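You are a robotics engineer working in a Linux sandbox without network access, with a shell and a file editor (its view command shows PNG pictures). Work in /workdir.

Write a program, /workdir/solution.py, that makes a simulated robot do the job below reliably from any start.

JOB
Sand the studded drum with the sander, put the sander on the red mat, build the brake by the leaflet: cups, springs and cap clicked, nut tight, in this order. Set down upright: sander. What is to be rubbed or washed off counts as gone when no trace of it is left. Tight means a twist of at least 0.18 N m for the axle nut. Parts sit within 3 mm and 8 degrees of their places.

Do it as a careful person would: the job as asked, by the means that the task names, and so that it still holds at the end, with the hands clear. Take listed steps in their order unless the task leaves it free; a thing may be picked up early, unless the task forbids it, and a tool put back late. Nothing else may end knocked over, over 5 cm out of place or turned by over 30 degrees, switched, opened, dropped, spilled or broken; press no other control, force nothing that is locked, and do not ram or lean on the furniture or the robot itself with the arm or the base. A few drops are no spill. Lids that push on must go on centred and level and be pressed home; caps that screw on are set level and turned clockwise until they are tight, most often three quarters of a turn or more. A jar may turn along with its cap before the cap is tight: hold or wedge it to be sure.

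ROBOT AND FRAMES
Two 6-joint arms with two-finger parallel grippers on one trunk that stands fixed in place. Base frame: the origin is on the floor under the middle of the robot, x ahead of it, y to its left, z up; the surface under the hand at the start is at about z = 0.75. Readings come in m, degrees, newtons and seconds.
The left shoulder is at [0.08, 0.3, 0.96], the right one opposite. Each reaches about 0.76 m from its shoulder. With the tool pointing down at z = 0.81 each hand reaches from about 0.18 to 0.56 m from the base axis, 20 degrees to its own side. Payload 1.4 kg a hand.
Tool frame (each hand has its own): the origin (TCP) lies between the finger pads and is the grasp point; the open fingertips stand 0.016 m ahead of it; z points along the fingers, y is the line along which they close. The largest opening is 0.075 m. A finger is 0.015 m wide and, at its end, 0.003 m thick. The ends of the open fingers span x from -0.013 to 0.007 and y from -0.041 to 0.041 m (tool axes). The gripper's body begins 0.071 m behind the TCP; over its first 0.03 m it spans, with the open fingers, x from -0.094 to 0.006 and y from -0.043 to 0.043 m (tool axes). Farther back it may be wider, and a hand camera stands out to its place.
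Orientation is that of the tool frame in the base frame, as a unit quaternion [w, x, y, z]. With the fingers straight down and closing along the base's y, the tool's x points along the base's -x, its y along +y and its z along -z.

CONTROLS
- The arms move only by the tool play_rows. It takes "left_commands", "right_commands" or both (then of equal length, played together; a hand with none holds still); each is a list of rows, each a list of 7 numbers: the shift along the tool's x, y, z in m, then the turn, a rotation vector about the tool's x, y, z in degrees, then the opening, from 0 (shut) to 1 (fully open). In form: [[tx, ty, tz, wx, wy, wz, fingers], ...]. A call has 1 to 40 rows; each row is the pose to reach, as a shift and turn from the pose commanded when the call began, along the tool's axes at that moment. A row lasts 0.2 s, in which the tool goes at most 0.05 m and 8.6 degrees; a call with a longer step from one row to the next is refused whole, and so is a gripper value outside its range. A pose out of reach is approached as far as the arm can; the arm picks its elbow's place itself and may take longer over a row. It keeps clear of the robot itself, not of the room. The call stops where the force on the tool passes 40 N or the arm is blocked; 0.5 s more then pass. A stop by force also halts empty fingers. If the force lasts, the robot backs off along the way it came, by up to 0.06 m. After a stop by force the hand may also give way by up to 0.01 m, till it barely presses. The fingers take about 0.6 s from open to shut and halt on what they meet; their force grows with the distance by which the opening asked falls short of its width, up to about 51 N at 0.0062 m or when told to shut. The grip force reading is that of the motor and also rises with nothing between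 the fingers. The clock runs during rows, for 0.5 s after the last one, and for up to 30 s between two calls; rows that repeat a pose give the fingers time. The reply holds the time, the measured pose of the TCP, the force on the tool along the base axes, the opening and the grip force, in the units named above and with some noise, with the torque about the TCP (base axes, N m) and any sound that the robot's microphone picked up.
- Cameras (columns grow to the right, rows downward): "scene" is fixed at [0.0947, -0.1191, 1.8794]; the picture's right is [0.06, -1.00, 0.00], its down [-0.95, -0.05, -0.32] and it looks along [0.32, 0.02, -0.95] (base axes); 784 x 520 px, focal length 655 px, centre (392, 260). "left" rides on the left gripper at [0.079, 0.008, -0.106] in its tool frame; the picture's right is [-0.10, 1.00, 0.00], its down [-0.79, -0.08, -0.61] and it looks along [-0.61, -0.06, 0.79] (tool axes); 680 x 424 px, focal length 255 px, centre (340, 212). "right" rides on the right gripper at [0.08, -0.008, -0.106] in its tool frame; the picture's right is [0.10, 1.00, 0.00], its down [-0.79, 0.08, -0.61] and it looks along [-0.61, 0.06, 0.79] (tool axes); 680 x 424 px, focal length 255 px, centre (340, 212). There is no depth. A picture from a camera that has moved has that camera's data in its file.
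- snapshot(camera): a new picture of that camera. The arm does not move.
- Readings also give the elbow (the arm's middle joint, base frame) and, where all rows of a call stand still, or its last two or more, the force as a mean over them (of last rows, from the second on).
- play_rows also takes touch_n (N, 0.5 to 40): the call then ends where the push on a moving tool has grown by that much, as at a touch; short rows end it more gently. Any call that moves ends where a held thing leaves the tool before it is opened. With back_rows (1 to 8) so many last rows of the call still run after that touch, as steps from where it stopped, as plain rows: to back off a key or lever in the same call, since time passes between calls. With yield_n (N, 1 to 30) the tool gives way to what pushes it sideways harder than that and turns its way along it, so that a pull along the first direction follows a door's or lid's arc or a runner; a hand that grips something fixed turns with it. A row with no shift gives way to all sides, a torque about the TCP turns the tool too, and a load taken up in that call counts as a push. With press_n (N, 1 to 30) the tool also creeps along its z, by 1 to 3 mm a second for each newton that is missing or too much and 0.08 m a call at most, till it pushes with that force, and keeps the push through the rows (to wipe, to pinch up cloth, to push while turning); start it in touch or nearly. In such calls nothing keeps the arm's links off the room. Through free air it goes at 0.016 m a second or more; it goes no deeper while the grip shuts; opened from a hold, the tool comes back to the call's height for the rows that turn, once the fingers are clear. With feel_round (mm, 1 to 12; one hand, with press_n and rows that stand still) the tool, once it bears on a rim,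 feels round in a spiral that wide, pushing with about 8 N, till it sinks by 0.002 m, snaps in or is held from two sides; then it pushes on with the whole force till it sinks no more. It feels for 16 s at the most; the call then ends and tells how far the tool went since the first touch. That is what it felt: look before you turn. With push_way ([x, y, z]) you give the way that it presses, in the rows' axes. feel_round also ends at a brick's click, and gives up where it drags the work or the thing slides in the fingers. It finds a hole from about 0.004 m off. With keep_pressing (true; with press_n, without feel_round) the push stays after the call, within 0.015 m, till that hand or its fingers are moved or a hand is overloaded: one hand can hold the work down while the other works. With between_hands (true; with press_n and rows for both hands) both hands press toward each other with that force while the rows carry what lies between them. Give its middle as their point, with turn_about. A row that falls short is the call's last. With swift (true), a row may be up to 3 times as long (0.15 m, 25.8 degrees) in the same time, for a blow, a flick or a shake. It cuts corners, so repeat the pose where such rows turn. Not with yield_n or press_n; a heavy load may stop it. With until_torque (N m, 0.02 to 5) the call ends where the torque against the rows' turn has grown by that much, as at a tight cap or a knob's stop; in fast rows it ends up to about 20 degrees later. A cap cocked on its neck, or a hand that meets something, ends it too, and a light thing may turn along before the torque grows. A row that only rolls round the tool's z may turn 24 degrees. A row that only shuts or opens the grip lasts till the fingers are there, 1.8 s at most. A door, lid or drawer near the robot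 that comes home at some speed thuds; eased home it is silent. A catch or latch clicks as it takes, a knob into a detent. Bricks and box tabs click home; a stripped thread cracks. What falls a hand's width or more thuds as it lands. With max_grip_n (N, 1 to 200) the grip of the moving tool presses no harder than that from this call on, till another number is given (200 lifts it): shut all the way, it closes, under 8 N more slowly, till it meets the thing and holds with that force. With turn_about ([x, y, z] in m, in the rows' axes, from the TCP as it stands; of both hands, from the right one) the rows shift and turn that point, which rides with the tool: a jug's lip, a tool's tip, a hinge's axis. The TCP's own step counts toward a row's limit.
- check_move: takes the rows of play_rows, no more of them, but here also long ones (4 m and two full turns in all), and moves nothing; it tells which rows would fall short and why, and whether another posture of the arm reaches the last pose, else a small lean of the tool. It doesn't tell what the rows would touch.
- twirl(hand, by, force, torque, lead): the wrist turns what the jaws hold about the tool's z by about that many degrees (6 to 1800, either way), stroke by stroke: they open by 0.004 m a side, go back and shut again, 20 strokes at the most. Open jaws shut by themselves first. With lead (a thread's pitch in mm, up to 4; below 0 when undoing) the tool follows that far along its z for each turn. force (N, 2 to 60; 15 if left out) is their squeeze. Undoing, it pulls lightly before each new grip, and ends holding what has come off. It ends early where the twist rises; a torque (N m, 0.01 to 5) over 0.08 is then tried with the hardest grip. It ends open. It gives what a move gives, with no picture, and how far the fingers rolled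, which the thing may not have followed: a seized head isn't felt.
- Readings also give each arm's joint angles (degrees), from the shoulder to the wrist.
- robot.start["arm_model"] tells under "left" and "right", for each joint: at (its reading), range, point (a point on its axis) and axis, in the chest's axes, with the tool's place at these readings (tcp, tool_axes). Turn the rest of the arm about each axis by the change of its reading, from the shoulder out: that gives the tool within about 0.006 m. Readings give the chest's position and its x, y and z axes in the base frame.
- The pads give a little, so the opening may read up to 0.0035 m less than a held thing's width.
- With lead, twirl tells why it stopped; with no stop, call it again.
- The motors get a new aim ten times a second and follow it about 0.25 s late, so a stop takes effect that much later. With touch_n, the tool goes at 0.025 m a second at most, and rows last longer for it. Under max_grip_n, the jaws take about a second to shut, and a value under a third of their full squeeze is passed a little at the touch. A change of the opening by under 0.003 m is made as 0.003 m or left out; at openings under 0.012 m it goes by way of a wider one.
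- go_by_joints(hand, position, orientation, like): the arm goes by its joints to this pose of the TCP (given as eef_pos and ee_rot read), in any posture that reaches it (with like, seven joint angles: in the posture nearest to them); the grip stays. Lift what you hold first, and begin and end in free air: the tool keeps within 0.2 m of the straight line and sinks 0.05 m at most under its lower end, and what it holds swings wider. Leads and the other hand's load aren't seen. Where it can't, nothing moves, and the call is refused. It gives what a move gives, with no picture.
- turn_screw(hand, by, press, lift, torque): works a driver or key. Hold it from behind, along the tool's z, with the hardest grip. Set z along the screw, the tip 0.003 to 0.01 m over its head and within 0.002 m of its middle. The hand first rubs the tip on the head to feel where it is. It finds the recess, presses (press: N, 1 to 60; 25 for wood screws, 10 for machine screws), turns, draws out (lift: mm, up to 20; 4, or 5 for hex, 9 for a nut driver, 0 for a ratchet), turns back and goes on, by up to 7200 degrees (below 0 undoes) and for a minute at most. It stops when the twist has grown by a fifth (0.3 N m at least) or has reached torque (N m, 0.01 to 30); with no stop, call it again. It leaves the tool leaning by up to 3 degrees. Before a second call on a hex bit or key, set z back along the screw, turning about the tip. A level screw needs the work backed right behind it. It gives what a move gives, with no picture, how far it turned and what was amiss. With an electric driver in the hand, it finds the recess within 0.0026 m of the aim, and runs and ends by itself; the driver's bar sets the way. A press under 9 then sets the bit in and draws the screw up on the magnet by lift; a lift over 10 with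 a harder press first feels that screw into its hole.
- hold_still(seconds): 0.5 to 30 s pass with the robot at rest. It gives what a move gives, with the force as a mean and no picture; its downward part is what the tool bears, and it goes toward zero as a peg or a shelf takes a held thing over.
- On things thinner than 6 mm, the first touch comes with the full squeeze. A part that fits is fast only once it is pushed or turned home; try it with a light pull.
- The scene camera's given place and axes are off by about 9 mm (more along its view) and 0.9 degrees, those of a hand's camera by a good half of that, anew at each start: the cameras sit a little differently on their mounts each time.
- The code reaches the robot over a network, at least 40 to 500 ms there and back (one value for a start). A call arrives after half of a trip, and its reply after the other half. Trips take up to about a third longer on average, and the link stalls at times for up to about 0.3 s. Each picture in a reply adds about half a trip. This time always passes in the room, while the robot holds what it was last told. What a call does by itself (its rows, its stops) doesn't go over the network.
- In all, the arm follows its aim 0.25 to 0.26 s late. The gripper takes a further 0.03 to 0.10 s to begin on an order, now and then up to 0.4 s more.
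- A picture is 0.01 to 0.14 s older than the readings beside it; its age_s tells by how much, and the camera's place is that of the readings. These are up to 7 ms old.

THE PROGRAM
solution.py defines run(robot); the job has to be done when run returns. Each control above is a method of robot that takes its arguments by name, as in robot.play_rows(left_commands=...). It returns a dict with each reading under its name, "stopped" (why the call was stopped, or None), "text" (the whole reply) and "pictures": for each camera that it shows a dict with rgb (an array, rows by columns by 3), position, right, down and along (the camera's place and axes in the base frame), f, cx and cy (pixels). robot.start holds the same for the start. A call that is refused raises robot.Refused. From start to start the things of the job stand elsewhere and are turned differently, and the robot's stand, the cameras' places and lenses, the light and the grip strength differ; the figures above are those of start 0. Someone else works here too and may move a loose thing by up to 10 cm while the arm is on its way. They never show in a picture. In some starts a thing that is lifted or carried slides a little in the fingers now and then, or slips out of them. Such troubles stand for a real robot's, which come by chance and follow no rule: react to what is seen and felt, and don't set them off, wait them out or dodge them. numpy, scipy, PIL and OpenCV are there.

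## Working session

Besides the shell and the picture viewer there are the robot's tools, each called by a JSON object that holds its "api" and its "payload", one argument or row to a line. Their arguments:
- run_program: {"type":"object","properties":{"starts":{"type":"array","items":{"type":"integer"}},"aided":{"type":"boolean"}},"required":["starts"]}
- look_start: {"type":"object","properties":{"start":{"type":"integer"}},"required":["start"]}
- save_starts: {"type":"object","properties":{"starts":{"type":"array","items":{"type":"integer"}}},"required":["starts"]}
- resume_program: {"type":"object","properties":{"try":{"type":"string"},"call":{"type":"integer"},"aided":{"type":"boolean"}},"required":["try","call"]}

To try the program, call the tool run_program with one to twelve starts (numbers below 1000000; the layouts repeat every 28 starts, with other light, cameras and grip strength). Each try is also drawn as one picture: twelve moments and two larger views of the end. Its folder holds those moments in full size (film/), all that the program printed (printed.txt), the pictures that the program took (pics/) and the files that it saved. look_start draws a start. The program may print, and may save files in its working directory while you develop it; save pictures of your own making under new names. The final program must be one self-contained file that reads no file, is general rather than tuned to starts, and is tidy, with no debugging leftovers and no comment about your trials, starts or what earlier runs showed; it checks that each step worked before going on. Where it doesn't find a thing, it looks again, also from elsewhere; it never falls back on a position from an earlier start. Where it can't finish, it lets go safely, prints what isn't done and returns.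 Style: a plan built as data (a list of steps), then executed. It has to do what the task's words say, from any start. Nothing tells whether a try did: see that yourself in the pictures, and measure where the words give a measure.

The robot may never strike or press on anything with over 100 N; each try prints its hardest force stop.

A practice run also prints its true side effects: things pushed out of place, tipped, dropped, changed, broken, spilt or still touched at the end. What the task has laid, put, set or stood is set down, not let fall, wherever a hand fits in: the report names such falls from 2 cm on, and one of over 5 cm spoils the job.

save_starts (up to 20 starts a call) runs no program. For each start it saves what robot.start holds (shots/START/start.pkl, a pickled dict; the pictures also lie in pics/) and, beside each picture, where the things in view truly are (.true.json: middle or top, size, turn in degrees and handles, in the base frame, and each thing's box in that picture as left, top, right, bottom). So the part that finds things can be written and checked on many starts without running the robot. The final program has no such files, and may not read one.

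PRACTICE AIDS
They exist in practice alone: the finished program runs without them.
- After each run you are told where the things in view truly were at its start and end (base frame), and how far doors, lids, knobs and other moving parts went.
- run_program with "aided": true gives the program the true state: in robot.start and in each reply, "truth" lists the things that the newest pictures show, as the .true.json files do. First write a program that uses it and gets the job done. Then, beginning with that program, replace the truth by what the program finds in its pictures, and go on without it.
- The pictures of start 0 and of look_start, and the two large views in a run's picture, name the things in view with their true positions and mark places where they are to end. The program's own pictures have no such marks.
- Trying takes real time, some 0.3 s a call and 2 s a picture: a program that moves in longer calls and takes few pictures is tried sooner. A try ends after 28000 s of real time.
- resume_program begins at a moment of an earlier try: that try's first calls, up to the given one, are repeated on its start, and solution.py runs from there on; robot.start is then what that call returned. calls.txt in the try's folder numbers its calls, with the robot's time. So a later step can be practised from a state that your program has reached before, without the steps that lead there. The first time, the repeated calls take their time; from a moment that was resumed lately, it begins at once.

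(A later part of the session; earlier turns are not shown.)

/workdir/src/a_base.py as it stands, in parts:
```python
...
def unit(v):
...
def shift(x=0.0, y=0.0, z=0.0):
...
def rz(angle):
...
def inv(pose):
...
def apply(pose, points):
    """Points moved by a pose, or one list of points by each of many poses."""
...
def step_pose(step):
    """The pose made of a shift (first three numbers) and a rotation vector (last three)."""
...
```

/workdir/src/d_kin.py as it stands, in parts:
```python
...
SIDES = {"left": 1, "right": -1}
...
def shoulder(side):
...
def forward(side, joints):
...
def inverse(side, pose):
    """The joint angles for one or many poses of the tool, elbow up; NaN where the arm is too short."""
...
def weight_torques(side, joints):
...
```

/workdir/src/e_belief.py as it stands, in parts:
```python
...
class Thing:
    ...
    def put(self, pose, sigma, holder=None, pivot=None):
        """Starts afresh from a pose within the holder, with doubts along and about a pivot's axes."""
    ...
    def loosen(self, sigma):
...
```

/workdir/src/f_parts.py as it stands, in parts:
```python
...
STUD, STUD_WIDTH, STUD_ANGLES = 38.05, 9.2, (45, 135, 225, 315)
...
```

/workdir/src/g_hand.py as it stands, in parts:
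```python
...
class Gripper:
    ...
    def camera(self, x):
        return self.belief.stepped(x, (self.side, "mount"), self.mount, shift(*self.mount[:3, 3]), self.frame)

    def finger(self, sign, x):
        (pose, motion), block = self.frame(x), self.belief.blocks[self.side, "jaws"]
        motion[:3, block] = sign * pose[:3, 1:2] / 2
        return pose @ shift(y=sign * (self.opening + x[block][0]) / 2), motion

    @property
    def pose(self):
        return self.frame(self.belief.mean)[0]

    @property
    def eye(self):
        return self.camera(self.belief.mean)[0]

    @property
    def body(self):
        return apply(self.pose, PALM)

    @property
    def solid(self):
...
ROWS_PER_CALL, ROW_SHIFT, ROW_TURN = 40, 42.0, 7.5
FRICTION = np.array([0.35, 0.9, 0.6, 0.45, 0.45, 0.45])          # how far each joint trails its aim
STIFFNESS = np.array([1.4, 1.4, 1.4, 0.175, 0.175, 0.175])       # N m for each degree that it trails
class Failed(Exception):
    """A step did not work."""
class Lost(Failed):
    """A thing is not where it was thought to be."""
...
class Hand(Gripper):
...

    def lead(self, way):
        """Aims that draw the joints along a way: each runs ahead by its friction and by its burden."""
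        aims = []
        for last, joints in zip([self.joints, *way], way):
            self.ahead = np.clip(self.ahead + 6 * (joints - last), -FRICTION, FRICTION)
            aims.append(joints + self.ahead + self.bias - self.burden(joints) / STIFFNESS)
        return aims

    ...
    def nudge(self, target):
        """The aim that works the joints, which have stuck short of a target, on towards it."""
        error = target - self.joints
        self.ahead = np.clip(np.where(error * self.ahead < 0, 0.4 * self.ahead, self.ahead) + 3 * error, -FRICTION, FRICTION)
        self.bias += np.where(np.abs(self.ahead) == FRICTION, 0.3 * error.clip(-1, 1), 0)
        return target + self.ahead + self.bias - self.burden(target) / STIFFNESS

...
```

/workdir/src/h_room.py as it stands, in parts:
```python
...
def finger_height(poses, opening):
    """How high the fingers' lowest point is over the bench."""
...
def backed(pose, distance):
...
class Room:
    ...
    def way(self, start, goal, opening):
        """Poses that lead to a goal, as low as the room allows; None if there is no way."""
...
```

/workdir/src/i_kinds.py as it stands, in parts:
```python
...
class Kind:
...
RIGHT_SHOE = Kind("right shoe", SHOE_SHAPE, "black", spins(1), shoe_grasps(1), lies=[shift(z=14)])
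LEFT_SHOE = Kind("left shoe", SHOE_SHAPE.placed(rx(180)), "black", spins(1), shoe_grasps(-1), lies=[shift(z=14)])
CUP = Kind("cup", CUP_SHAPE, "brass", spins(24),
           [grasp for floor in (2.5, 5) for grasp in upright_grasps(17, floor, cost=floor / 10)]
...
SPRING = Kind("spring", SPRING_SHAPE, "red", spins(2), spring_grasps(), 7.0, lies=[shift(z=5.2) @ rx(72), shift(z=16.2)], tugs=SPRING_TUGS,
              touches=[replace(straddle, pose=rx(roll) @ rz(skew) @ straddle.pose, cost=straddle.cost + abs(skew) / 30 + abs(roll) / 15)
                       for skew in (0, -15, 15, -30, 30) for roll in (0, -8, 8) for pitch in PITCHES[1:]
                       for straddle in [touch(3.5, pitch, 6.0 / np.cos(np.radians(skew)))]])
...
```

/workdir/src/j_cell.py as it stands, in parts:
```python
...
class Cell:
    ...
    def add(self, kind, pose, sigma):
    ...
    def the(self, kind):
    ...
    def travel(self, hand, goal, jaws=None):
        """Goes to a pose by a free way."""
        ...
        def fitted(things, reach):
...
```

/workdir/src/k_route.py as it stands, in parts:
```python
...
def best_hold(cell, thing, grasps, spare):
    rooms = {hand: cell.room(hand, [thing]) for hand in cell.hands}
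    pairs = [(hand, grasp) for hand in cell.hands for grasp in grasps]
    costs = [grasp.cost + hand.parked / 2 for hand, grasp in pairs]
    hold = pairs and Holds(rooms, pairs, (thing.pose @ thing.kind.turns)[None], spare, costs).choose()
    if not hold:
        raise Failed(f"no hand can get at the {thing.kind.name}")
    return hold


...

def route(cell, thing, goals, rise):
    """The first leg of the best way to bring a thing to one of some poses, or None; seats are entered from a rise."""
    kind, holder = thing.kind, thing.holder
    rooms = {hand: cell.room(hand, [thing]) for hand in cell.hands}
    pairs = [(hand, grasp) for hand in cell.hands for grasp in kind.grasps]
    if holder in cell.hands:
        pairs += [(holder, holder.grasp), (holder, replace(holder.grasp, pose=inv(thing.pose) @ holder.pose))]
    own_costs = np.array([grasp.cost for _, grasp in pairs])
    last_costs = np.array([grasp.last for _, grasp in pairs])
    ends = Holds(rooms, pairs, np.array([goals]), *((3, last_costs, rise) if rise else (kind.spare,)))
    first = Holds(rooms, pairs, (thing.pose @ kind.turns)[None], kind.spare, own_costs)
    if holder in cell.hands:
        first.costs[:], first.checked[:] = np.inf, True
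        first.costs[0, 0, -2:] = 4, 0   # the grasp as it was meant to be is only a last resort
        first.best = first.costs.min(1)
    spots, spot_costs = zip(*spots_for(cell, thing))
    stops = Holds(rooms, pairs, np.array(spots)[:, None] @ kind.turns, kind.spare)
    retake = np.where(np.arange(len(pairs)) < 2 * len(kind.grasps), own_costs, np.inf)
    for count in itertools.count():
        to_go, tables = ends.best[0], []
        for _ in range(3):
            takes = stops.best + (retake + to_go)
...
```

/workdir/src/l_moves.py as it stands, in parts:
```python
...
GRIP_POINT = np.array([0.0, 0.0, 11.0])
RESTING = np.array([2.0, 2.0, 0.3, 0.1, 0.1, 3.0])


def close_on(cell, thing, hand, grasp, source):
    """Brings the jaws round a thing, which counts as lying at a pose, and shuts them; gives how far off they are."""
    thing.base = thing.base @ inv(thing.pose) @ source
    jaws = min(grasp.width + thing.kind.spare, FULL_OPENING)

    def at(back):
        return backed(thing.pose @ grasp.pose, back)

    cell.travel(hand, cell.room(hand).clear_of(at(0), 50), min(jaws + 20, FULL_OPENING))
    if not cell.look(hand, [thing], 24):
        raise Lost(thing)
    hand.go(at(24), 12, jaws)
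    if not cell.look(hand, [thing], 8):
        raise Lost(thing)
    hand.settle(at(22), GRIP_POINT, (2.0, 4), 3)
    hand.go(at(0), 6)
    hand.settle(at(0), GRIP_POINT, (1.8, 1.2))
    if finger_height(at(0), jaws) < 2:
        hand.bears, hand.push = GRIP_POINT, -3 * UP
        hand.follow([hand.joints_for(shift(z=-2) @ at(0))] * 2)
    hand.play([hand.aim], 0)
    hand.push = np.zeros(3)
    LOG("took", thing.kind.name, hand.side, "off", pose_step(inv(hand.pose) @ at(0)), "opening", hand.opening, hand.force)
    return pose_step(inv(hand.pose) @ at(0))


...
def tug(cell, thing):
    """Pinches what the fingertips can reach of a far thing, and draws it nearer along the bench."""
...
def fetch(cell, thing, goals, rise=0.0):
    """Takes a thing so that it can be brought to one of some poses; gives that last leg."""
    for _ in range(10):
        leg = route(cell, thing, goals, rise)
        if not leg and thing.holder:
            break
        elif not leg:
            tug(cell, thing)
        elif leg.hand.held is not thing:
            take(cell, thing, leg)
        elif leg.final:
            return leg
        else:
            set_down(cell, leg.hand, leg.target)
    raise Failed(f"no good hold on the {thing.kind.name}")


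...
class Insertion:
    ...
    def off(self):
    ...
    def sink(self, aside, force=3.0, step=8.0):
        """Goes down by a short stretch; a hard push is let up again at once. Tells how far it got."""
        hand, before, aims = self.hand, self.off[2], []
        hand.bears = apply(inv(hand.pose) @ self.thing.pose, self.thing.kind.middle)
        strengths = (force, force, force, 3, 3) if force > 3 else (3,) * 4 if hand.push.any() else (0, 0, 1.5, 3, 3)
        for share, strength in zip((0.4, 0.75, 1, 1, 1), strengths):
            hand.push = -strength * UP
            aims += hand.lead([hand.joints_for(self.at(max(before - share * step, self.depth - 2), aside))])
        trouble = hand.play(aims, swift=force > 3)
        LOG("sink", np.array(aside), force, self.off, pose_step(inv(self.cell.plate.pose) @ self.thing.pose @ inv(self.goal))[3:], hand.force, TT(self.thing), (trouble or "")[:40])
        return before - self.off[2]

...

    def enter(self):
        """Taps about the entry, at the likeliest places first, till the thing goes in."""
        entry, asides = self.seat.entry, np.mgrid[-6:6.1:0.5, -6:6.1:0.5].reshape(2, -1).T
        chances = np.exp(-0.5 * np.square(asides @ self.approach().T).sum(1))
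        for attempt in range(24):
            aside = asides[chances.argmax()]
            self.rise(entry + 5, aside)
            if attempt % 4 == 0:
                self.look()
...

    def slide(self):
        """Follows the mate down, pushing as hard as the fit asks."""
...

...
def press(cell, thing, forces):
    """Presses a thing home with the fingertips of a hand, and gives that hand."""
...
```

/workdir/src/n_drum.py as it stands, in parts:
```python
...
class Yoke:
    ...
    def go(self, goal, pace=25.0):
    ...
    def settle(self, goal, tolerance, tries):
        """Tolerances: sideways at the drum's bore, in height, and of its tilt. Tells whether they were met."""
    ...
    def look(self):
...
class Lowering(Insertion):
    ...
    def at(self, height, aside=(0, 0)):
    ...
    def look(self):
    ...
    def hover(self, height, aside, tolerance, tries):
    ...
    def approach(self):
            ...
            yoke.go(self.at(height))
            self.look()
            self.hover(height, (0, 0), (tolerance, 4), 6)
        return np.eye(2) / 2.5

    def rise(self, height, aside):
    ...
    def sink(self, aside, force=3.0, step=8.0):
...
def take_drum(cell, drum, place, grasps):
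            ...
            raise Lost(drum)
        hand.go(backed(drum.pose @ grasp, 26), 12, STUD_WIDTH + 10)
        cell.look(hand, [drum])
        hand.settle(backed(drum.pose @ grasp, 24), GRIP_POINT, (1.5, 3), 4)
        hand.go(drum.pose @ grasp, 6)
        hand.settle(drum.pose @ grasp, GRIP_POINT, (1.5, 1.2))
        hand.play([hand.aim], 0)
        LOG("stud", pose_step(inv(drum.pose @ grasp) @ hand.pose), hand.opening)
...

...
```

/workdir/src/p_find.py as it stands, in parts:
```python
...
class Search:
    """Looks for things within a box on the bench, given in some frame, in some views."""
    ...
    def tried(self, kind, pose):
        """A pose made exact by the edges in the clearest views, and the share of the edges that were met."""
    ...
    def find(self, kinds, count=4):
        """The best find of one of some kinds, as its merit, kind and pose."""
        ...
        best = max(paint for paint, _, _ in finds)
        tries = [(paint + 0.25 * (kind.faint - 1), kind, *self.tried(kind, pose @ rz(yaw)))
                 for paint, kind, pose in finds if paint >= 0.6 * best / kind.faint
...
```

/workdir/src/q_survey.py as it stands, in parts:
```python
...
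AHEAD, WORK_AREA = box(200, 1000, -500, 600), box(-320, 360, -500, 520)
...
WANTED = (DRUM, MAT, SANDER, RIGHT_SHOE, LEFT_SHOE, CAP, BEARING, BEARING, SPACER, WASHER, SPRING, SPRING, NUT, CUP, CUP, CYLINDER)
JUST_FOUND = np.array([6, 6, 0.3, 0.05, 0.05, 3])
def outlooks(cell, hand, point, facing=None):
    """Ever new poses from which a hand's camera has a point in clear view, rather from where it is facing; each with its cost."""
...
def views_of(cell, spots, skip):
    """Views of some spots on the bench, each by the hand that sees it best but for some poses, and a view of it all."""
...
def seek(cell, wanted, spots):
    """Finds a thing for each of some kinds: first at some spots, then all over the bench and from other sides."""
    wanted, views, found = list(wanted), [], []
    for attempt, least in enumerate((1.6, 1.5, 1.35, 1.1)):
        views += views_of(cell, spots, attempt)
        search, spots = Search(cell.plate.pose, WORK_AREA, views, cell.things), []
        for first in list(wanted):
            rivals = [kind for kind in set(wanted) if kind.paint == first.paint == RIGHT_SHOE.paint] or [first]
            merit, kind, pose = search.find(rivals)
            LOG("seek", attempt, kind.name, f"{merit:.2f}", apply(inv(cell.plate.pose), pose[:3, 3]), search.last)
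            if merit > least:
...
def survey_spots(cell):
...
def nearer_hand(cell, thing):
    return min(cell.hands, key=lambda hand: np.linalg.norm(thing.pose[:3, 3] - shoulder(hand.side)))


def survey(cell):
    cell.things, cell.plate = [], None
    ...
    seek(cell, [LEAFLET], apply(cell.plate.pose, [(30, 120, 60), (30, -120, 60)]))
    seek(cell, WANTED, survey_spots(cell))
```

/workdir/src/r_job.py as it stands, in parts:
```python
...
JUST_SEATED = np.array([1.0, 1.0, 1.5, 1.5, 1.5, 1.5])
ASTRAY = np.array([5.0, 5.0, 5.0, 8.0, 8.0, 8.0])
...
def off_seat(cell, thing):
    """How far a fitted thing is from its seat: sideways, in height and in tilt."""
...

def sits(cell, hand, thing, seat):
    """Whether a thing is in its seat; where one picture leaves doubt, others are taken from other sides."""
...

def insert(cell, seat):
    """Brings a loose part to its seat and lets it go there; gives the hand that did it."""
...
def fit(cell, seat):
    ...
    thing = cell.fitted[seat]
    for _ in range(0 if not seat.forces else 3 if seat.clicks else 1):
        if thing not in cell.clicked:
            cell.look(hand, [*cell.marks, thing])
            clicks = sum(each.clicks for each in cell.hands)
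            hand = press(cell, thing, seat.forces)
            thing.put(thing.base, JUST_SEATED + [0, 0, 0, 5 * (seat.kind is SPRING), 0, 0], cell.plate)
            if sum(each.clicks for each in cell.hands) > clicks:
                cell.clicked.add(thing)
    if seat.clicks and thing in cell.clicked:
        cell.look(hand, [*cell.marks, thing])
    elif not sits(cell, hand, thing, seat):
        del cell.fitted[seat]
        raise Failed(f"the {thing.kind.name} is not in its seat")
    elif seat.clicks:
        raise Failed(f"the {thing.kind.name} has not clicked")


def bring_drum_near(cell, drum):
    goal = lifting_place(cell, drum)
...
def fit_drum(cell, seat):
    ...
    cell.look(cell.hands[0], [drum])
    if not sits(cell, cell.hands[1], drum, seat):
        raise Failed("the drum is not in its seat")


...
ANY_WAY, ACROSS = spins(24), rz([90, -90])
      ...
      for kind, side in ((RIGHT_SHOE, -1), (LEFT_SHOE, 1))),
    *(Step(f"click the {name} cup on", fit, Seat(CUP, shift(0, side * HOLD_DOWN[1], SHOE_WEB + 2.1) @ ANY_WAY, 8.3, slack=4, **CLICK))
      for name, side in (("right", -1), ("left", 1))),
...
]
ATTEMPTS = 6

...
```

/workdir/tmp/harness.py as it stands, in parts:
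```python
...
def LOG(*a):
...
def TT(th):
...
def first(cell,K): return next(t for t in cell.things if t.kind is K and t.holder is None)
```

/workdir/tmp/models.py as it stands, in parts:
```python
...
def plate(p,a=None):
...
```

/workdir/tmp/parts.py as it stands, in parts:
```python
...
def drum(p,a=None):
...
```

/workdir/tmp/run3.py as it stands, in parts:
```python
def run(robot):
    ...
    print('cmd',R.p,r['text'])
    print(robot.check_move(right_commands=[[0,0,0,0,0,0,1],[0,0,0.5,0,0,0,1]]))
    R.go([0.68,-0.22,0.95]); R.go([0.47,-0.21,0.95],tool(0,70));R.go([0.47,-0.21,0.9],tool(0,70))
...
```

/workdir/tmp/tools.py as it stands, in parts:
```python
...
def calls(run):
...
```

```bash
cd /workdir; OMP_NUM_THREADS=1 python - <<'E'
import sys; sys.path.insert(0,'tmp')
from tools import *
k=0; prev=None
for n,kw,r in calls('060_start4'):
    if n in('overlay','view','start'): continue
    k+=1
    if k in(797,799,801):
        print(k,r['text'][:260].replace('\n',' | '),r['clock']); c=np.array(kw['right_commands']); print((c[-6:,:6]*[1e3,1e3,1e3,1,1,1]).round(1))
    if k==800: print(list(r.keys()), r['text'][:200])
E
```

```text
797 clock: 2148.2 | left_eef_pos: [0.2558, 0.5924, 0.981] | left_ee_rot: [0.228, -0.434, 0.859, 0.148] | left_ft_force: [1.7, 0.8, 1.1] | left_wrist_torque: [0.04, -0.05, -0.03] | left_opening: 0.0274 | left_grip_force: 0.0 | left_joint angles: [-54.7, -1.7, 0.0, 109.0, 41.2, 9 2148.2
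[[-12.8   1.1  -7.3   0.   -0.    0.1]
 [-28.7   1.7 -11.3  -0.1  -0.7   0.1]
 [-42.8   2.1 -16.2  -0.1  -1.2   0.1]]
799 clock: 2154.3 | left_eef_pos: [0.2556, 0.5924, 0.981] | left_ee_rot: [0.228, -0.434, 0.859, 0.148] | left_ft_force: [1.1, 1.7, 0.6] | left_wrist_torque: [0.06, 0.03, -0.04] | left_opening: 0.0274 | left_grip_force: 0.0 | left_joint angles: [-54.7, -1.8, 0.0, 109.0, 41.2, 92 2154.3
[[ -99.3   23.8   68.6  -28.6    4.6  -21. ]
 [-101.9   24.9   74.7  -31.5    4.1  -22.7]
 [-104.    25.7   79.9  -34.4    3.4  -24.3]
 [-105.9   26.4   84.3  -37.3    2.6  -25.8]
 [ -82.1   26.2   94.6  -37.4    2.9  -25.7]
 [ -82.1   26.2   94.6  -37.4    2.9  -25.7]]
['stopped', 'text', 'taken', 'truth', 'pictures'] taken
801 clock: 2156.5 | left_eef_pos: [0.2556, 0.5923, 0.981] | left_ee_rot: [0.228, -0.434, 0.859, 0.148] | left_ft_force: [0.8, 0.5, 0.0] | left_wrist_torque: [0.0, -0.04, 0.0] | left_opening: 0.0274 | left_grip_force: 0.0 | left_joint angles: [-54.7, -1.8, 0.0, 109.0, 41.2, 92.6 2156.5
[[-10.6  -3.7  -6.    1.2  -3.   -0.7]
 [ -4.4  -2.7  -2.4   1.3  -4.5  -1.1]]
```

```bash
cd /workdir; cat > tmp/fr.py <<'E'
from tools import *
R=[]
for s in (1,2,4,5,7,16,23,24):
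    aim={'left':None,'right':None}; q={}; rows=[]
    for n,kw,r in calls(f'060_start{s}'):
        if n not in('play_rows','go_by_joints','start') or not isinstance(r,dict): continue
        for side in SIDES:
            J=np.delete(r[side+'_joint angles'],2); prev=aim[side]; before=None
            if n=='go_by_joints' and kw['hand']==side: aim[side]=np.delete(kw['like'],2)
            if n=='play_rows' and side+'_commands' in kw and prev is not None:
                c=np.array(kw[side+'_commands']); A=np.array([inverse(side,forward(side,prev)@step_pose(x[:6]*[1e3,1e3,1e3,1,1,1])) for x in c]); aim[side]=A[-1]
                if not r['stopped'] and not kw.get('swift') and r[side+'_opening']>0.06 and len(c)>3:
                    m=A[-1]-A[-4]; mono=(np.abs(np.diff(A[-4:],axis=0)).sum(0)-np.abs(m)<.05)&(np.abs(m)>3)
                    rows.append(np.r_[SIDES[side],A[-1]-J,np.sign(m)*mono,weight_torques(side,J)])
            if r['stopped'] and (kw.get('hand')==side or side+'_commands' in kw): aim[side]=None
    rows=np.array(rows); R.append(rows); o=[]
    for sd in(1,-1):
        x=rows[rows[:,0]==sd]; o.append(' '.join(f'{np.median(x[x[:,7+j]==1,1+j]):.2f}/{np.median(x[x[:,7+j]==-1,1+j]):.2f}' for j in range(6)))
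    print(s,*o,sep=' | ')
R=np.concatenate(R)
for j in (0,1,2,3):
  for d in(1,-1):
    x=R[R[:,7+j]==d]; t=x[:,13+max(j,1)]; e=np.percentile(t,[0,20,40,60,80,100])
    print(j,d,len(x),[(round(float((a+b)/2),1),round(float(np.median(x[(t>=a)&(t<=b),1+j])),2)) for a,b in zip(e,e[1:])])
E
OMP_NUM_THREADS=1 python tmp/fr.py 2>&1 | grep -v -i "warn\|return\|ret ="
```

```text
1 | 0.19/-0.18 1.07/-0.99 0.59/-0.58 0.80/-0.91 0.73/-0.70 0.45/-0.46 | 0.30/-0.31 1.00/-0.82 0.42/-0.80 0.67/-0.83 0.48/-0.57 0.35/-0.48
2 | 0.25/-0.36 0.67/-0.85 0.30/-0.48 0.63/-0.48 nan/nan 0.35/-0.37 | 0.07/-0.24 1.04/-0.83 0.46/-0.95 0.76/-0.46 nan/nan 0.52/-0.35
4 | 0.17/-0.24 0.83/-0.94 0.49/-0.78 0.77/-0.61 0.45/-0.47 0.44/-0.49 | 0.14/-0.16 0.91/-1.06 0.55/-0.83 0.71/-0.80 0.48/-0.59 0.56/-0.35
5 | 0.21/-0.19 0.86/-0.87 0.56/-0.64 0.55/-0.73 nan/-0.66 0.48/-0.45 | -0.05/-0.23 1.13/-0.77 0.06/-1.40 0.75/-0.43 0.85/-0.18 0.65/-0.27
7 | 0.09/-0.22 0.76/-0.94 0.44/-0.53 0.85/-0.49 0.64/-0.58 0.52/-0.44 | 0.18/-0.27 0.59/-0.77 0.88/-0.91 0.53/-0.87 0.41/nan 0.48/-0.31
16 | 0.13/-0.30 1.02/-0.96 0.69/-0.71 0.65/-0.93 0.44/-0.71 0.50/-0.40 | 0.21/-0.20 nan/-0.82 0.76/-0.69 0.69/-0.27 0.67/-0.80 0.35/-0.43
23 | 0.13/-0.41 0.75/-0.71 0.53/-0.79 0.52/-0.56 0.51/nan 0.54/-0.57 | 0.08/-0.32 0.74/-1.05 0.71/-0.48 0.65/-0.78 0.67/-0.44 0.38/-0.42
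24 | 0.24/-0.28 0.84/-0.97 0.68/-0.77 0.56/-0.74 0.50/-0.68 0.41/-0.41 | 0.13/-0.25 0.89/-1.00 0.59/-0.36 0.33/-0.67 0.55/-0.36 0.39/-0.42
0 1 277 [(4.4, 0.3), (7.1, 0.23), (8.9, 0.18), (10.1, 0.13), (11.9, 0.13)]
0 -1 261 [(4.7, -0.19), (5.5, -0.27), (5.5, -0.22), (5.6, -0.26), (8.5, -0.22)]
1 1 154 [(7.1, 0.72), (9.5, 0.85), (10.5, 0.89), (10.9, 0.99), (12.0, 0.91)]
1 -1 193 [(4.6, -0.78), (5.4, -0.81), (5.9, -0.93), (7.4, -0.94), (10.4, -1.26)]
2 1 232 [(4.7, 0.5), (5.1, 0.54), (5.3, 0.5), (5.5, 0.53), (5.8, 0.71)]
2 -1 202 [(4.7, -0.77), (5.2, -0.8), (5.3, -0.69), (5.5, -0.66), (5.9, -0.69)]
3 1 181 [(-0.1, 0.65), (0.3, 0.65), (0.5, 0.78), (0.7, 0.7), (1.2, 0.59)]
3 -1 172 [(0.4, -0.49), (0.9, -0.7), (1.1, -0.69), (1.2, -0.76), (1.4, -0.85)]
```

```bash
cd /workdir; tmp/lg 060_1 545 640 "took|tug|FAIL|route|seek|choose|spring:" 130; tmp/lg 060_16 186 196 "" 130; grep -A1 "look" runs/060_start16/log.txt | grep -i "wheel'" | tail -2; grep "seek 3 wheel" runs/060_start16/log.txt; grep CHECK runs/060_start*/log.txt | cut -c1-170
```

```text
[547] look r plate:0.57/222 spring:0.81/108 f0.81 s4.1 
[547] choose 2.6 left 131.8
[550] look l spring:0.75/147 f0.82 s2.5 
[552] look l spring:0.79/139 f0.82 s1.6 
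[557] took spring left off [2.4 1.7 -0.4 -0.4 0.5 -0.1] opening 8.5 [-2.9 -0.8 5.1]
[557] tug [-54.9 -3.6 0 ]
[560] FAILED click the near spring in the spring was out of reach and has been drawn nearer fit:2631 insert:2614 fetch:1632 tug:15
[566] seek 0 spring 2.03 [144.8 269.9 5.2] [(0.59,0.72),(0.59,0.48)]
[566] route spring 5.6 259 l605@[687 340 5]:1.3 l605@[451 230 17]:0.0 r58@[451 230 17]:1.8 r58@[505 70 67]:0.7
[568] look l spring:0.79/151 f0.82 s1.1 
[570] look l spring:0.78/142 f0.82 s1.5 
[573] took spring left off [6.8 -2.3 2 0.1 0.9 0.1] opening 0.0 [-0.9 -0.6 -0.1]
[574] FAILED click the near spring in the spring is not where it should be fit:2631 insert:2614 fetch:1634 take:1591 grip:1567
[580] seek 0 spring 2.04 [146.2 271.3 5.2] [(0.6,0.72),(0.59,0.48)]
[580] route spring 5.6 259 l605@[688 341 5]:1.3 l605@[451 230 17]:0.0 r58@[451 230 17]:1.8 r58@[505 70 67]:0.7
[582] look l spring:0.79/150 f0.82 s1.0 
[584] look l spring:0.79/143 f0.82 s2.3 
[586] took spring left off [1.3 0.4 -0.1 0.2 0.3 0.3] opening 0.0 [-1.8 0.1 0.5]
[587] FAILED click the near spring in the spring is not where it should be fit:2631 insert:2614 fetch:1634 take:1591 grip:1567
[593] seek 0 spring 2.09 [148.6 284.8 5.2] [(0.64,0.72),(0.55,0.49)]
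[593] route spring 5.8 261 l605@[691 355 5]:1.5 l605@[451 230 17]:0.0 r58@[451 230 17]:1.8 r58@[505 70 67]:0.7
[595] look l spring:0.79/150 f0.82 s1.0 
[597] look l spring:0.78/145 f0.82 s2.7 
[599] took spring left off [3.5 0.5 -0.4 0.1 0.6 0.3] opening 0.0 [0 0.4 0.5]
[600] FAILED click the near spring in the spring is not where it should be fit:2631 insert:2614 fetch:1634 take:1591 grip:1567
[606] seek 0 spring 2.08 [130.2 318.9 5.2] [(0.63,0.73),(0.48,0.49)]
[606] choose 1.7 left 71.2
[608] look l spring:0.80/160 f0.81 s1.4 
[610] look l spring:0.80/156 f0.82 s0.9 
[614] took spring left off [6.6 2 -1.5 -0.2 0.6 0.5] opening 8.5 [-1.7 -1.1 5.1]
[614] tug [-26.7 -29.8 0 ]
[617] FAILED click the near spring in the spring was out of reach and has been drawn nearer fit:2631 insert:2614 fetch:1632 tug:15
[623] seek 0 spring 2.15 [115.2 299.2 5.2] [(0.69,0.73),(0.56,0.49)]
[623] route spring 5.7 246 l604@[658 369 5]:1.7 l604@[372 117 17]:0.2 r57@[372 117 17]:1.5 r57@[506 70 67]:0.6
[625] look l spring:0.80/152 f0.83 s1.0 
[627] look l spring:0.78/145 f0.83 s3.7 
[630] took spring left off [1 0.5 -0.6 0.1 0.2 0.1] opening 8.5 [-0.2 -0.1 -0.2]
[632] look l spring:0.61/75 f0.83 s2.4 
[632] route spring 4.7 182 l1@[657 368 38]:0.0 l1@[372 117 17]:0.8 r57@[372 117 17]:1.5 r57@[506 70 67]:0.6
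[634] look l spring:0.68/75 f0.71 s1.9 
[640] look l spring:0.78/144 f0.78 s2.5 
[640] route spring 2.6 56 r107@[378 118 17]:2.4 r107@[506 70 67]:0.2
[189] down [-3.1 0.4 -0.8] [0.6 0.7 -0.1]
[194] look r sander:0.73/128 f0.76 s2.7 
[194] saved before 3 194
[194] STEP 3 set the cylinder in its pocket t 285.6 cpu 50.1
[194] choose inf left 119.8
[194] FAILED set the cylinder in its pocket no hand can get at the cylinder fit:2631 insert:2614 fetch:1632 tug:1575 best_hold:145
[196] choose inf left 119.8
[196] FAILED set the cylinder in its pocket no hand can get at the cylinder fit:2631 insert:2614 fetch:1632 tug:1575 best_hold:145
[114] seek 3 wheel cylinder 1.12 [ -32.2 -100.    -0. ] [(0.39, 0.37), (0.48, 0.19), (0.41, 0.21)]
runs/060_start1/log.txt:[114] CHECK [-0.7  0.4 -0.1] 2 4 4 2 2 2 11 2 1 5 2 1 1 3 2 2
runs/060_start16/log.txt:[114] CHECK [1.  7.  0.5] 5 7 6 6 10 5 6 6 4 7 7 6 5 5 6 wheel cylinder!479/5
runs/060_start2/log.txt:[69] CHECK [-5.5 -3.2 -0.5] 10 10 4 6 6 7 6 7 7 3 4 8 3 1 9 6
runs/060_start23/log.txt:[67] CHECK [-5.6  0.3 -0.3] 6 9 4 8 5 7 6 6 7 4 5 7 5 7 5 8
runs/060_start24/log.txt:[329] CHECK [-0.3  0.2 -0.2] 2 2 1 3 1 2 2 6 2 2 3 1 3 3 3 3
runs/060_start4/log.txt:[566] CHECK [-11.2 -11.6  -0.9] red mat!20/1 sander!17/1 left shoe!13/1 right shoe!15/1 cap!17/4 9 bearing!14/1 spacer!18/3 washer!15/1 spring!15/
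runs/060_start5/log.txt:[67] CHECK [ 2.6 -2.9  0. ] 6 6 2 5 4 4 4 3 4 4 7 4 4 3 3 5
runs/060_start7/log.txt:[63] CHECK [-1.3 -1.2 -0.4] 6 4 4 3 2 1 2 1 3 3 1 1 4 2 2 1
```

```bash
cd /workdir; tmp/e <<'E'
# shoes
sub('src/q_survey.py','''            rivals = [kind for kind in set(wanted) if kind.paint == first.paint == RIGHT_SHOE.paint] or [first]
            merit, kind, pose = search.find(rivals)
''','''            merit, like, pose = search.find(SHOES if kind in SHOES else [kind], 4 + attempt)
            pose = pose @ rz(0 if like is kind else 180)
''')
sub('src/q_survey.py','for first in list(wanted):','for kind in list(wanted):')
sub('src/q_survey.py','(1.6, 1.5, 1.35, 1.1)','(1.6, 1.55, 1.45, 1.3)')
sub('src/p_find.py','paint + 0.25 * (kind.faint - 1)','paint + 0.2 * (kind.faint - 1)')
sub('src/i_kinds.py','CUP = Kind(','SHOES = (RIGHT_SHOE, LEFT_SHOE)\nCUP = Kind(')
sub('src/q_survey.py','def survey(cell):','''def tell_shoes_apart(cell):
    """The shoes are mirror images with much the same outline; a close look at each shows which is which."""
    shoes = [cell.the(kind) for kind in SHOES]
    views = views_of(cell, [apply(shoe.pose, shoe.kind.middle) for shoe in shoes], 0)
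    search = Search(cell.plate.pose, WORK_AREA, views, [thing for thing in cell.things if thing not in shoes])
    ways = [[(*search.tried(kind, shoe.pose @ rz(0 if kind is shoe.kind else 180)), kind) for shoe, kind in zip(shoes, kinds)]
            for kinds in (SHOES, SHOES[::-1])]
    LOG("shoes", [[round(float(f[0]), 2) for f in way] for way in ways])
    for shoe, (_, pose, kind) in zip(shoes, max(ways, key=lambda way: way[0][0] + way[1][0])):
        shoe.kind = kind
        shoe.put(pose, JUST_FOUND)


def survey(cell):''')
sub('src/q_survey.py','    seek(cell, WANTED, survey_spots(cell))','    seek(cell, WANTED, survey_spots(cell))\n    tell_shoes_apart(cell)')
# held grasp
sub('src/k_route.py','def route(cell, thing, goals, rise):','def route(cell, thing, goals, rise, strictness=4.0):')
sub('src/k_route.py','first.costs[0, 0, -2:] = 4, 0   # the grasp as it was meant to be is only a last resort','first.costs[0, 0, -2:] = strictness * (0.2 if holder.grasp.above else 1), 0   # as it was meant, and as it is')
sub('src/l_moves.py','''    for _ in range(10):
        leg = route(cell, thing, goals, rise)
        if not leg and thing.holder:
            break
        elif not leg:
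            tug(cell, thing)
''','''    if thing.kind is SPRING and not thing.holder and min(distance_from(hand, thing) for hand in cell.hands) > SPRING_REACH:
        tug(cell, thing)
    for count in range(10):
        leg = route(cell, thing, goals, rise, max(4.5 - 0.7 * count, 0.5))
        if not leg and thing.holder in cell.hands:
            break
        elif not leg:
            tug(cell, thing)
''')
sub('src/l_moves.py','def close_on(','''def distance_from(hand, thing):
    return np.hypot(*(thing.pose[:3, 3] - shoulder(hand.side))[:2])


def close_on(''')
sub('src/l_moves.py','RESTING = np.array([2.0, 2.0, 0.3, 0.1, 0.1, 3.0])','RESTING = np.array([2.0, 2.0, 0.3, 0.1, 0.1, 3.0])\nSPRING_REACH = 612.0   # farther from the shoulder, the arm is too unsteady to lift a spring')
sub('src/l_moves.py','if finger_height(at(0), jaws) < 2:','if finger_height(at(0), jaws) < (3.2 if thing.kind is SPRING else 2):')
sub('src/q_survey.py','key=lambda hand: np.linalg.norm(thing.pose[:3, 3] - shoulder(hand.side)))','key=lambda hand: distance_from(hand, thing))')
sub('src/k_route.py','raise Failed(f"no hand can get at the {thing.kind.name}")','raise Lost(thing, "is where no hand can get at it")')
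# insertion
sub('src/l_moves.py','''        self.look()
        self.hover(height, (0, 0), (2, 4), 2)
        sight''','''        self.look()
        self.hand.go(self.at(height - 4), 8)
        self.hover(height - 8, (0, 0), (2, 4), 3)
        sight''')
cut('src/l_moves.py','    def enter(self):','    def slide(self)','''    def tap(self, aside, look):
        """Comes down till something stops it; gives the height that the joints alone tell."""
        entry = self.seat.entry
        self.rise(entry + 5, aside)
        if look:
            self.look()
        self.hover(entry + 3.5, aside, (0.8, 2.5), 4)
        while self.sink(aside) > 2 and self.off[2] > max(entry - 4, self.depth + 2):
            pass

    def enter(self):
        """Taps about the entry, at the likeliest places first, till the thing goes in."""
        asides = np.mgrid[-6:6.1:0.5, -6:6.1:0.5].reshape(2, -1).T
        chances = np.exp(-0.5 * np.square(asides @ self.approach().T).sum(1))
        went_in = self.gauge() if self.seat.entry < self.depth + 6 and self.depth else self.is_in
        for attempt in range(24):
            self.tap(asides[chances.argmax()], attempt % 4 == 0)
            if went_in():
                return
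            chances *= 1 - 0.7 * np.exp(-np.square(asides - self.off[:2]).sum(1) / 1.2)
        raise Failed(f"the {self.thing.kind.name} does not go in")

    def is_in(self):
        return self.down or self.off[2] < self.seat.entry - 4

    def gauge(self):
        """Where the fingers stop the thing just inside: a test that compares each tap with some that have missed."""
        hand, point = self.hand, apply(inv(self.hand.pose) @ self.thing.pose, self.seat.point)
        misses = []

        def went_in():
            level = apply(forward(hand.side, hand.joints), point)[2]
            LOG("level", level, np.array(misses))
            if misses and level < np.median(misses) - 1.5 and self.off[2] < self.seat.entry:
                return True
            misses.extend([level] * int(self.off[2] < self.seat.entry + 2.5))
            return False

        self.tap(-4 * unit(self.point[:2] + [0.1, 0]), True)
        went_in()
        return went_in

''')
sub('src/l_moves.py','"""Comes down till something stops it; gives the height that the joints alone tell."""','"""Comes down till something stops it, or it is well in."""')
sub('src/l_moves.py','max(before - share * step, self.depth - 2)','max(before - share * step, self.depth - 2 - 2 * bool(self.depth))')
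sub('src/r_job.py','@ ANY_WAY, 8.3, slack=4','@ ANY_WAY, 7.8, slack=4')
# drum studs
sub('src/n_drum.py','''        hand.settle(backed(drum.pose @ grasp, 24), GRIP_POINT, (1.5, 3), 4)
        hand.go(drum.pose @ grasp, 6)
        hand.settle(drum.pose @ grasp, GRIP_POINT, (1.5, 1.2))
''','''        beside = drum.pose @ shift(*4 * unit(apply(grasp, GRIP_POINT)[:2])) @ grasp   # clear of the hub
        hand.settle(backed(beside, 24), GRIP_POINT, (1.5, 3), 4)
        hand.go(beside, 6)
        if hand.settle(drum.pose @ grasp, GRIP_POINT, (1.5, 1.2)) > 4:
            raise Lost(drum)
''')
sub('src/n_drum.py','hand.go(backed(drum.pose @ grasp, 26), 12, STUD_WIDTH + 10)','hand.go(backed(drum.pose @ grasp, 30), 12, STUD_WIDTH + 10)')
# friction
sub('src/g_hand.py','''    def lead(self, way):''','''    @property
    def friction(self):
        """The shoulder sticks the more, the more it bears."""
        return FRICTION + 0.06 * (weight_torques(self.side, self.joints)[1] - 8.5) * np.eye(6)[1]

    def lead(self, way):''')
sub('src/g_hand.py','''        aims = []
        for last, joints in zip([self.joints, *way], way):
            self.ahead = np.clip(self.ahead + 6 * (joints - last), -FRICTION, FRICTION)''','''        aims, friction = [], self.friction
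        for last, joints in zip([self.joints, *way], way):
            self.ahead = np.clip(self.ahead + 6 * (joints - last), -friction, friction)''')
sub('src/g_hand.py','''        error = target - self.joints
        self.ahead = np.clip(np.where(error * self.ahead < 0, 0.4 * self.ahead, self.ahead) + 3 * error, -FRICTION, FRICTION)
        self.bias += np.where(np.abs(self.ahead) == FRICTION,''','''        error, friction = target - self.joints, self.friction
        self.ahead = np.clip(np.where(error * self.ahead < 0, 0.4 * self.ahead, self.ahead) + 3 * error, -friction, friction)
        self.bias += np.where(np.abs(self.ahead) == friction,''')
sub('src/g_hand.py','[0.35, 0.9, 0.6, 0.45, 0.45, 0.45])          #','[0.3, 0.9, 0.6, 0.55, 0.5, 0.45])           #')
sub('src/r_job.py','ATTEMPTS = 6','ATTEMPTS = 8')
E
sed -n '/def run(self)/,/def withdraw/p' src/l_moves.py
```

```text
    def run(self):
        try:
            self.enter()
            if not self.down:
                self.slide()
        except (Lost, NoWay):
            raise
        except Failed:
            self.withdraw()
            raise

    def withdraw(self):
```

```bash
cd /workdir; tmp/e <<'E'
cut('src/r_job.py','def sits(','def insert(','''def check_seat(cell, hand, seat, pressed=True):
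    """Makes sure that a thing is in its seat; where one picture leaves doubt, others are taken from other sides."""
    thing = cell.fitted[seat]
    limits = np.array([3.0, seat.slack + 0.7, 8.0] if pressed else [3.5, seat.entry + 1, 15.0]) + [0, 0, 22 * (thing.kind is SPRING)]
    things = list(dict.fromkeys([*cell.marks, thing]))
    seen = cell.look(hand, things)
    LOG("sits", seen, off_seat(cell, thing), TT(thing))
    if seen and (off_seat(cell, thing) < limits).all():
        return
    thing.loosen(ASTRAY)
    sightings = 0
    for _, pose in itertools.islice(outlooks(cell, hand, apply(thing.pose, thing.kind.middle)), 3):
        cell.travel(hand, pose)
        sightings += cell.look(hand, things)
        LOG("sits", sightings, off_seat(cell, thing), TT(thing))
    if sightings < 2 or (off_seat(cell, thing) >= limits).any():
        del cell.fitted[seat]
        raise Lost(thing, "is not in its seat") if sightings < 2 else Failed(f"the {thing.kind.name} sits askew")


''')
cut('src/r_job.py','    for _ in range(0 if not seat.forces','def bring_drum_near','''    for _ in range(0 if not seat.forces else 3 if seat.clicks else 1):
        if thing not in cell.clicked:
            check_seat(cell, hand, seat, False)
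            clicks = sum(each.clicks for each in cell.hands)
            hand = press(cell, thing, seat.forces)
            thing.put(thing.base, JUST_SEATED + [0, 0, 0, 5 * (seat.kind is SPRING), 0, 0], cell.plate)
            if sum(each.clicks for each in cell.hands) > clicks:
                cell.clicked.add(thing)
    if seat.clicks and thing in cell.clicked:
        cell.look(hand, [*cell.marks, thing])
        return
    check_seat(cell, hand, seat)
    if seat.clicks:
        raise Failed(f"the {thing.kind.name} has not clicked")


''')
sub('src/r_job.py','''    if not sits(cell, cell.hands[1], drum, seat):
        raise Failed("the drum is not in its seat")
''','''    check_seat(cell, cell.hands[1], seat)
''')
sub('src/k_route.py','raise Lost(thing, "is where no hand can get at it")','raise Failed(f"no hand can get at the {thing.kind.name}") if thing in cell.fitted.values() else Lost(thing, "is out of reach")')
E
tmp/b 17; cat tmp/dry2.py | head -50
```

```text
"""kinematic dry run of the whole plan: python tmp/dry2.py starts [first step] [v]"""
from off import *
import traceback
V='v' in sys.argv; MSG=[]
def L(*a):
    if a and a[0]=='route': MSG.append(f"{a[2]:.0f}"+"'"*((len(a)-6)//2))
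    if a and a[0] in('carry plan','spanner','choose'): MSG.append(f"{a[0][:2]}{a[1]:.0f}")
    if V and a[0] not in('y','sink','turn','bear','slide'): LOG(*a)
tools.LOG=L; tools.TT=lambda t:''; tools.WHERE=lambda:''
def rest(h,aim):
    q=h.joints.copy()
    for _ in range(12): q=aim-h.ahead-h.bias+h.burden(q)/STIFFNESS
    h.joints=q; h.terms=h.error_terms(q,h.slack); h.aim=aim; h.reply={'stopped':None}
def play(h,aims,jaws=None,**o):
    if jaws is not None:
        h.jaws=float(np.clip(jaws,0,75)); fr=sys._getframe(1).f_locals
        h.opening=(21 if 'nut' in fr else getattr(fr['grasp'],'width',9.2)-1) if jaws==0 and ('grasp' in fr or 'nut' in fr) else h.jaws
    if sys._getframe(1).f_code.co_name=='bear_down': h.clicks+=1
    if 'until_torque' in o: h.torque=np.array([0,0,h.torque[2]+.3]); next(t for t in CELL.things if t.kind is NUT).base[2,3]=142
    rest(h,aims[-1])
Hand.play=play; Hand.read=lambda h,r,way=(): Gripper.read(h,r,way) if 'left_opening' in r else None; Hand.sync=lambda h:None; Hand.jump=lambda h,a: rest(h,a); Hand.snapshot=Watcher.snapshot=lambda h:None
Cell.look=lambda *a,**k: True
def rn(cell,hand,drum,angles):
    cell.n=getattr(cell,'n',0)+1; return angles[:8*(cell.n==1)]
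tools.rusty_ones=rn
def dry(s,steps):
    global CELL
    CELL=cell=offline(s); cell.robot=NS(hold_still=lambda **k:{}); o=[]; t0=time.time()
    for h in cell.hands: h.go(shift(z=50)@h.pose@ry(-15))
    cell.park_all()
    for k,step in enumerate(PLAN):
        if k==0: continue
        MSG.clear()
        if V: print('--',k,step.words)
        try:
            if k in steps:
                for att in range(4):
                    try: step.do(cell); break
                    except Lost as e:
                        MSG.append('tug'); [cell.back_off(h,40) for h in cell.hands if not h.parked]
                        if att==3: raise
                o.append(f"{k}:"+'/'.join(MSG[:1]+[m for m in MSG if m[0]>'9'])); continue
            if k>max(steps): break
        except Exception as e:
            o.append(f"{k}:FAIL({str(e)[:45]} {' '.join(f.name for f in traceback.extract_tb(e.__traceback__)[3:6])})")
            if V: traceback.print_exc()
        for h in cell.hands:
            if h.held: h.held.put(shift(0,2000),[1]*6); h.held=None
            h.stays=False; h.push=np.zeros(3); h.weight=0; h.joints=h.aim=h.joints_for(tool_pose([260,SIDES[h.side]*580,220],SIDES[h.side]*55,28)); h.parked=True
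        if k==2 and any(t.kind is MAT for t in cell.things): cell.the(SANDER).put(cell.the(MAT).pose@shift(z=5),[1]*6)
```

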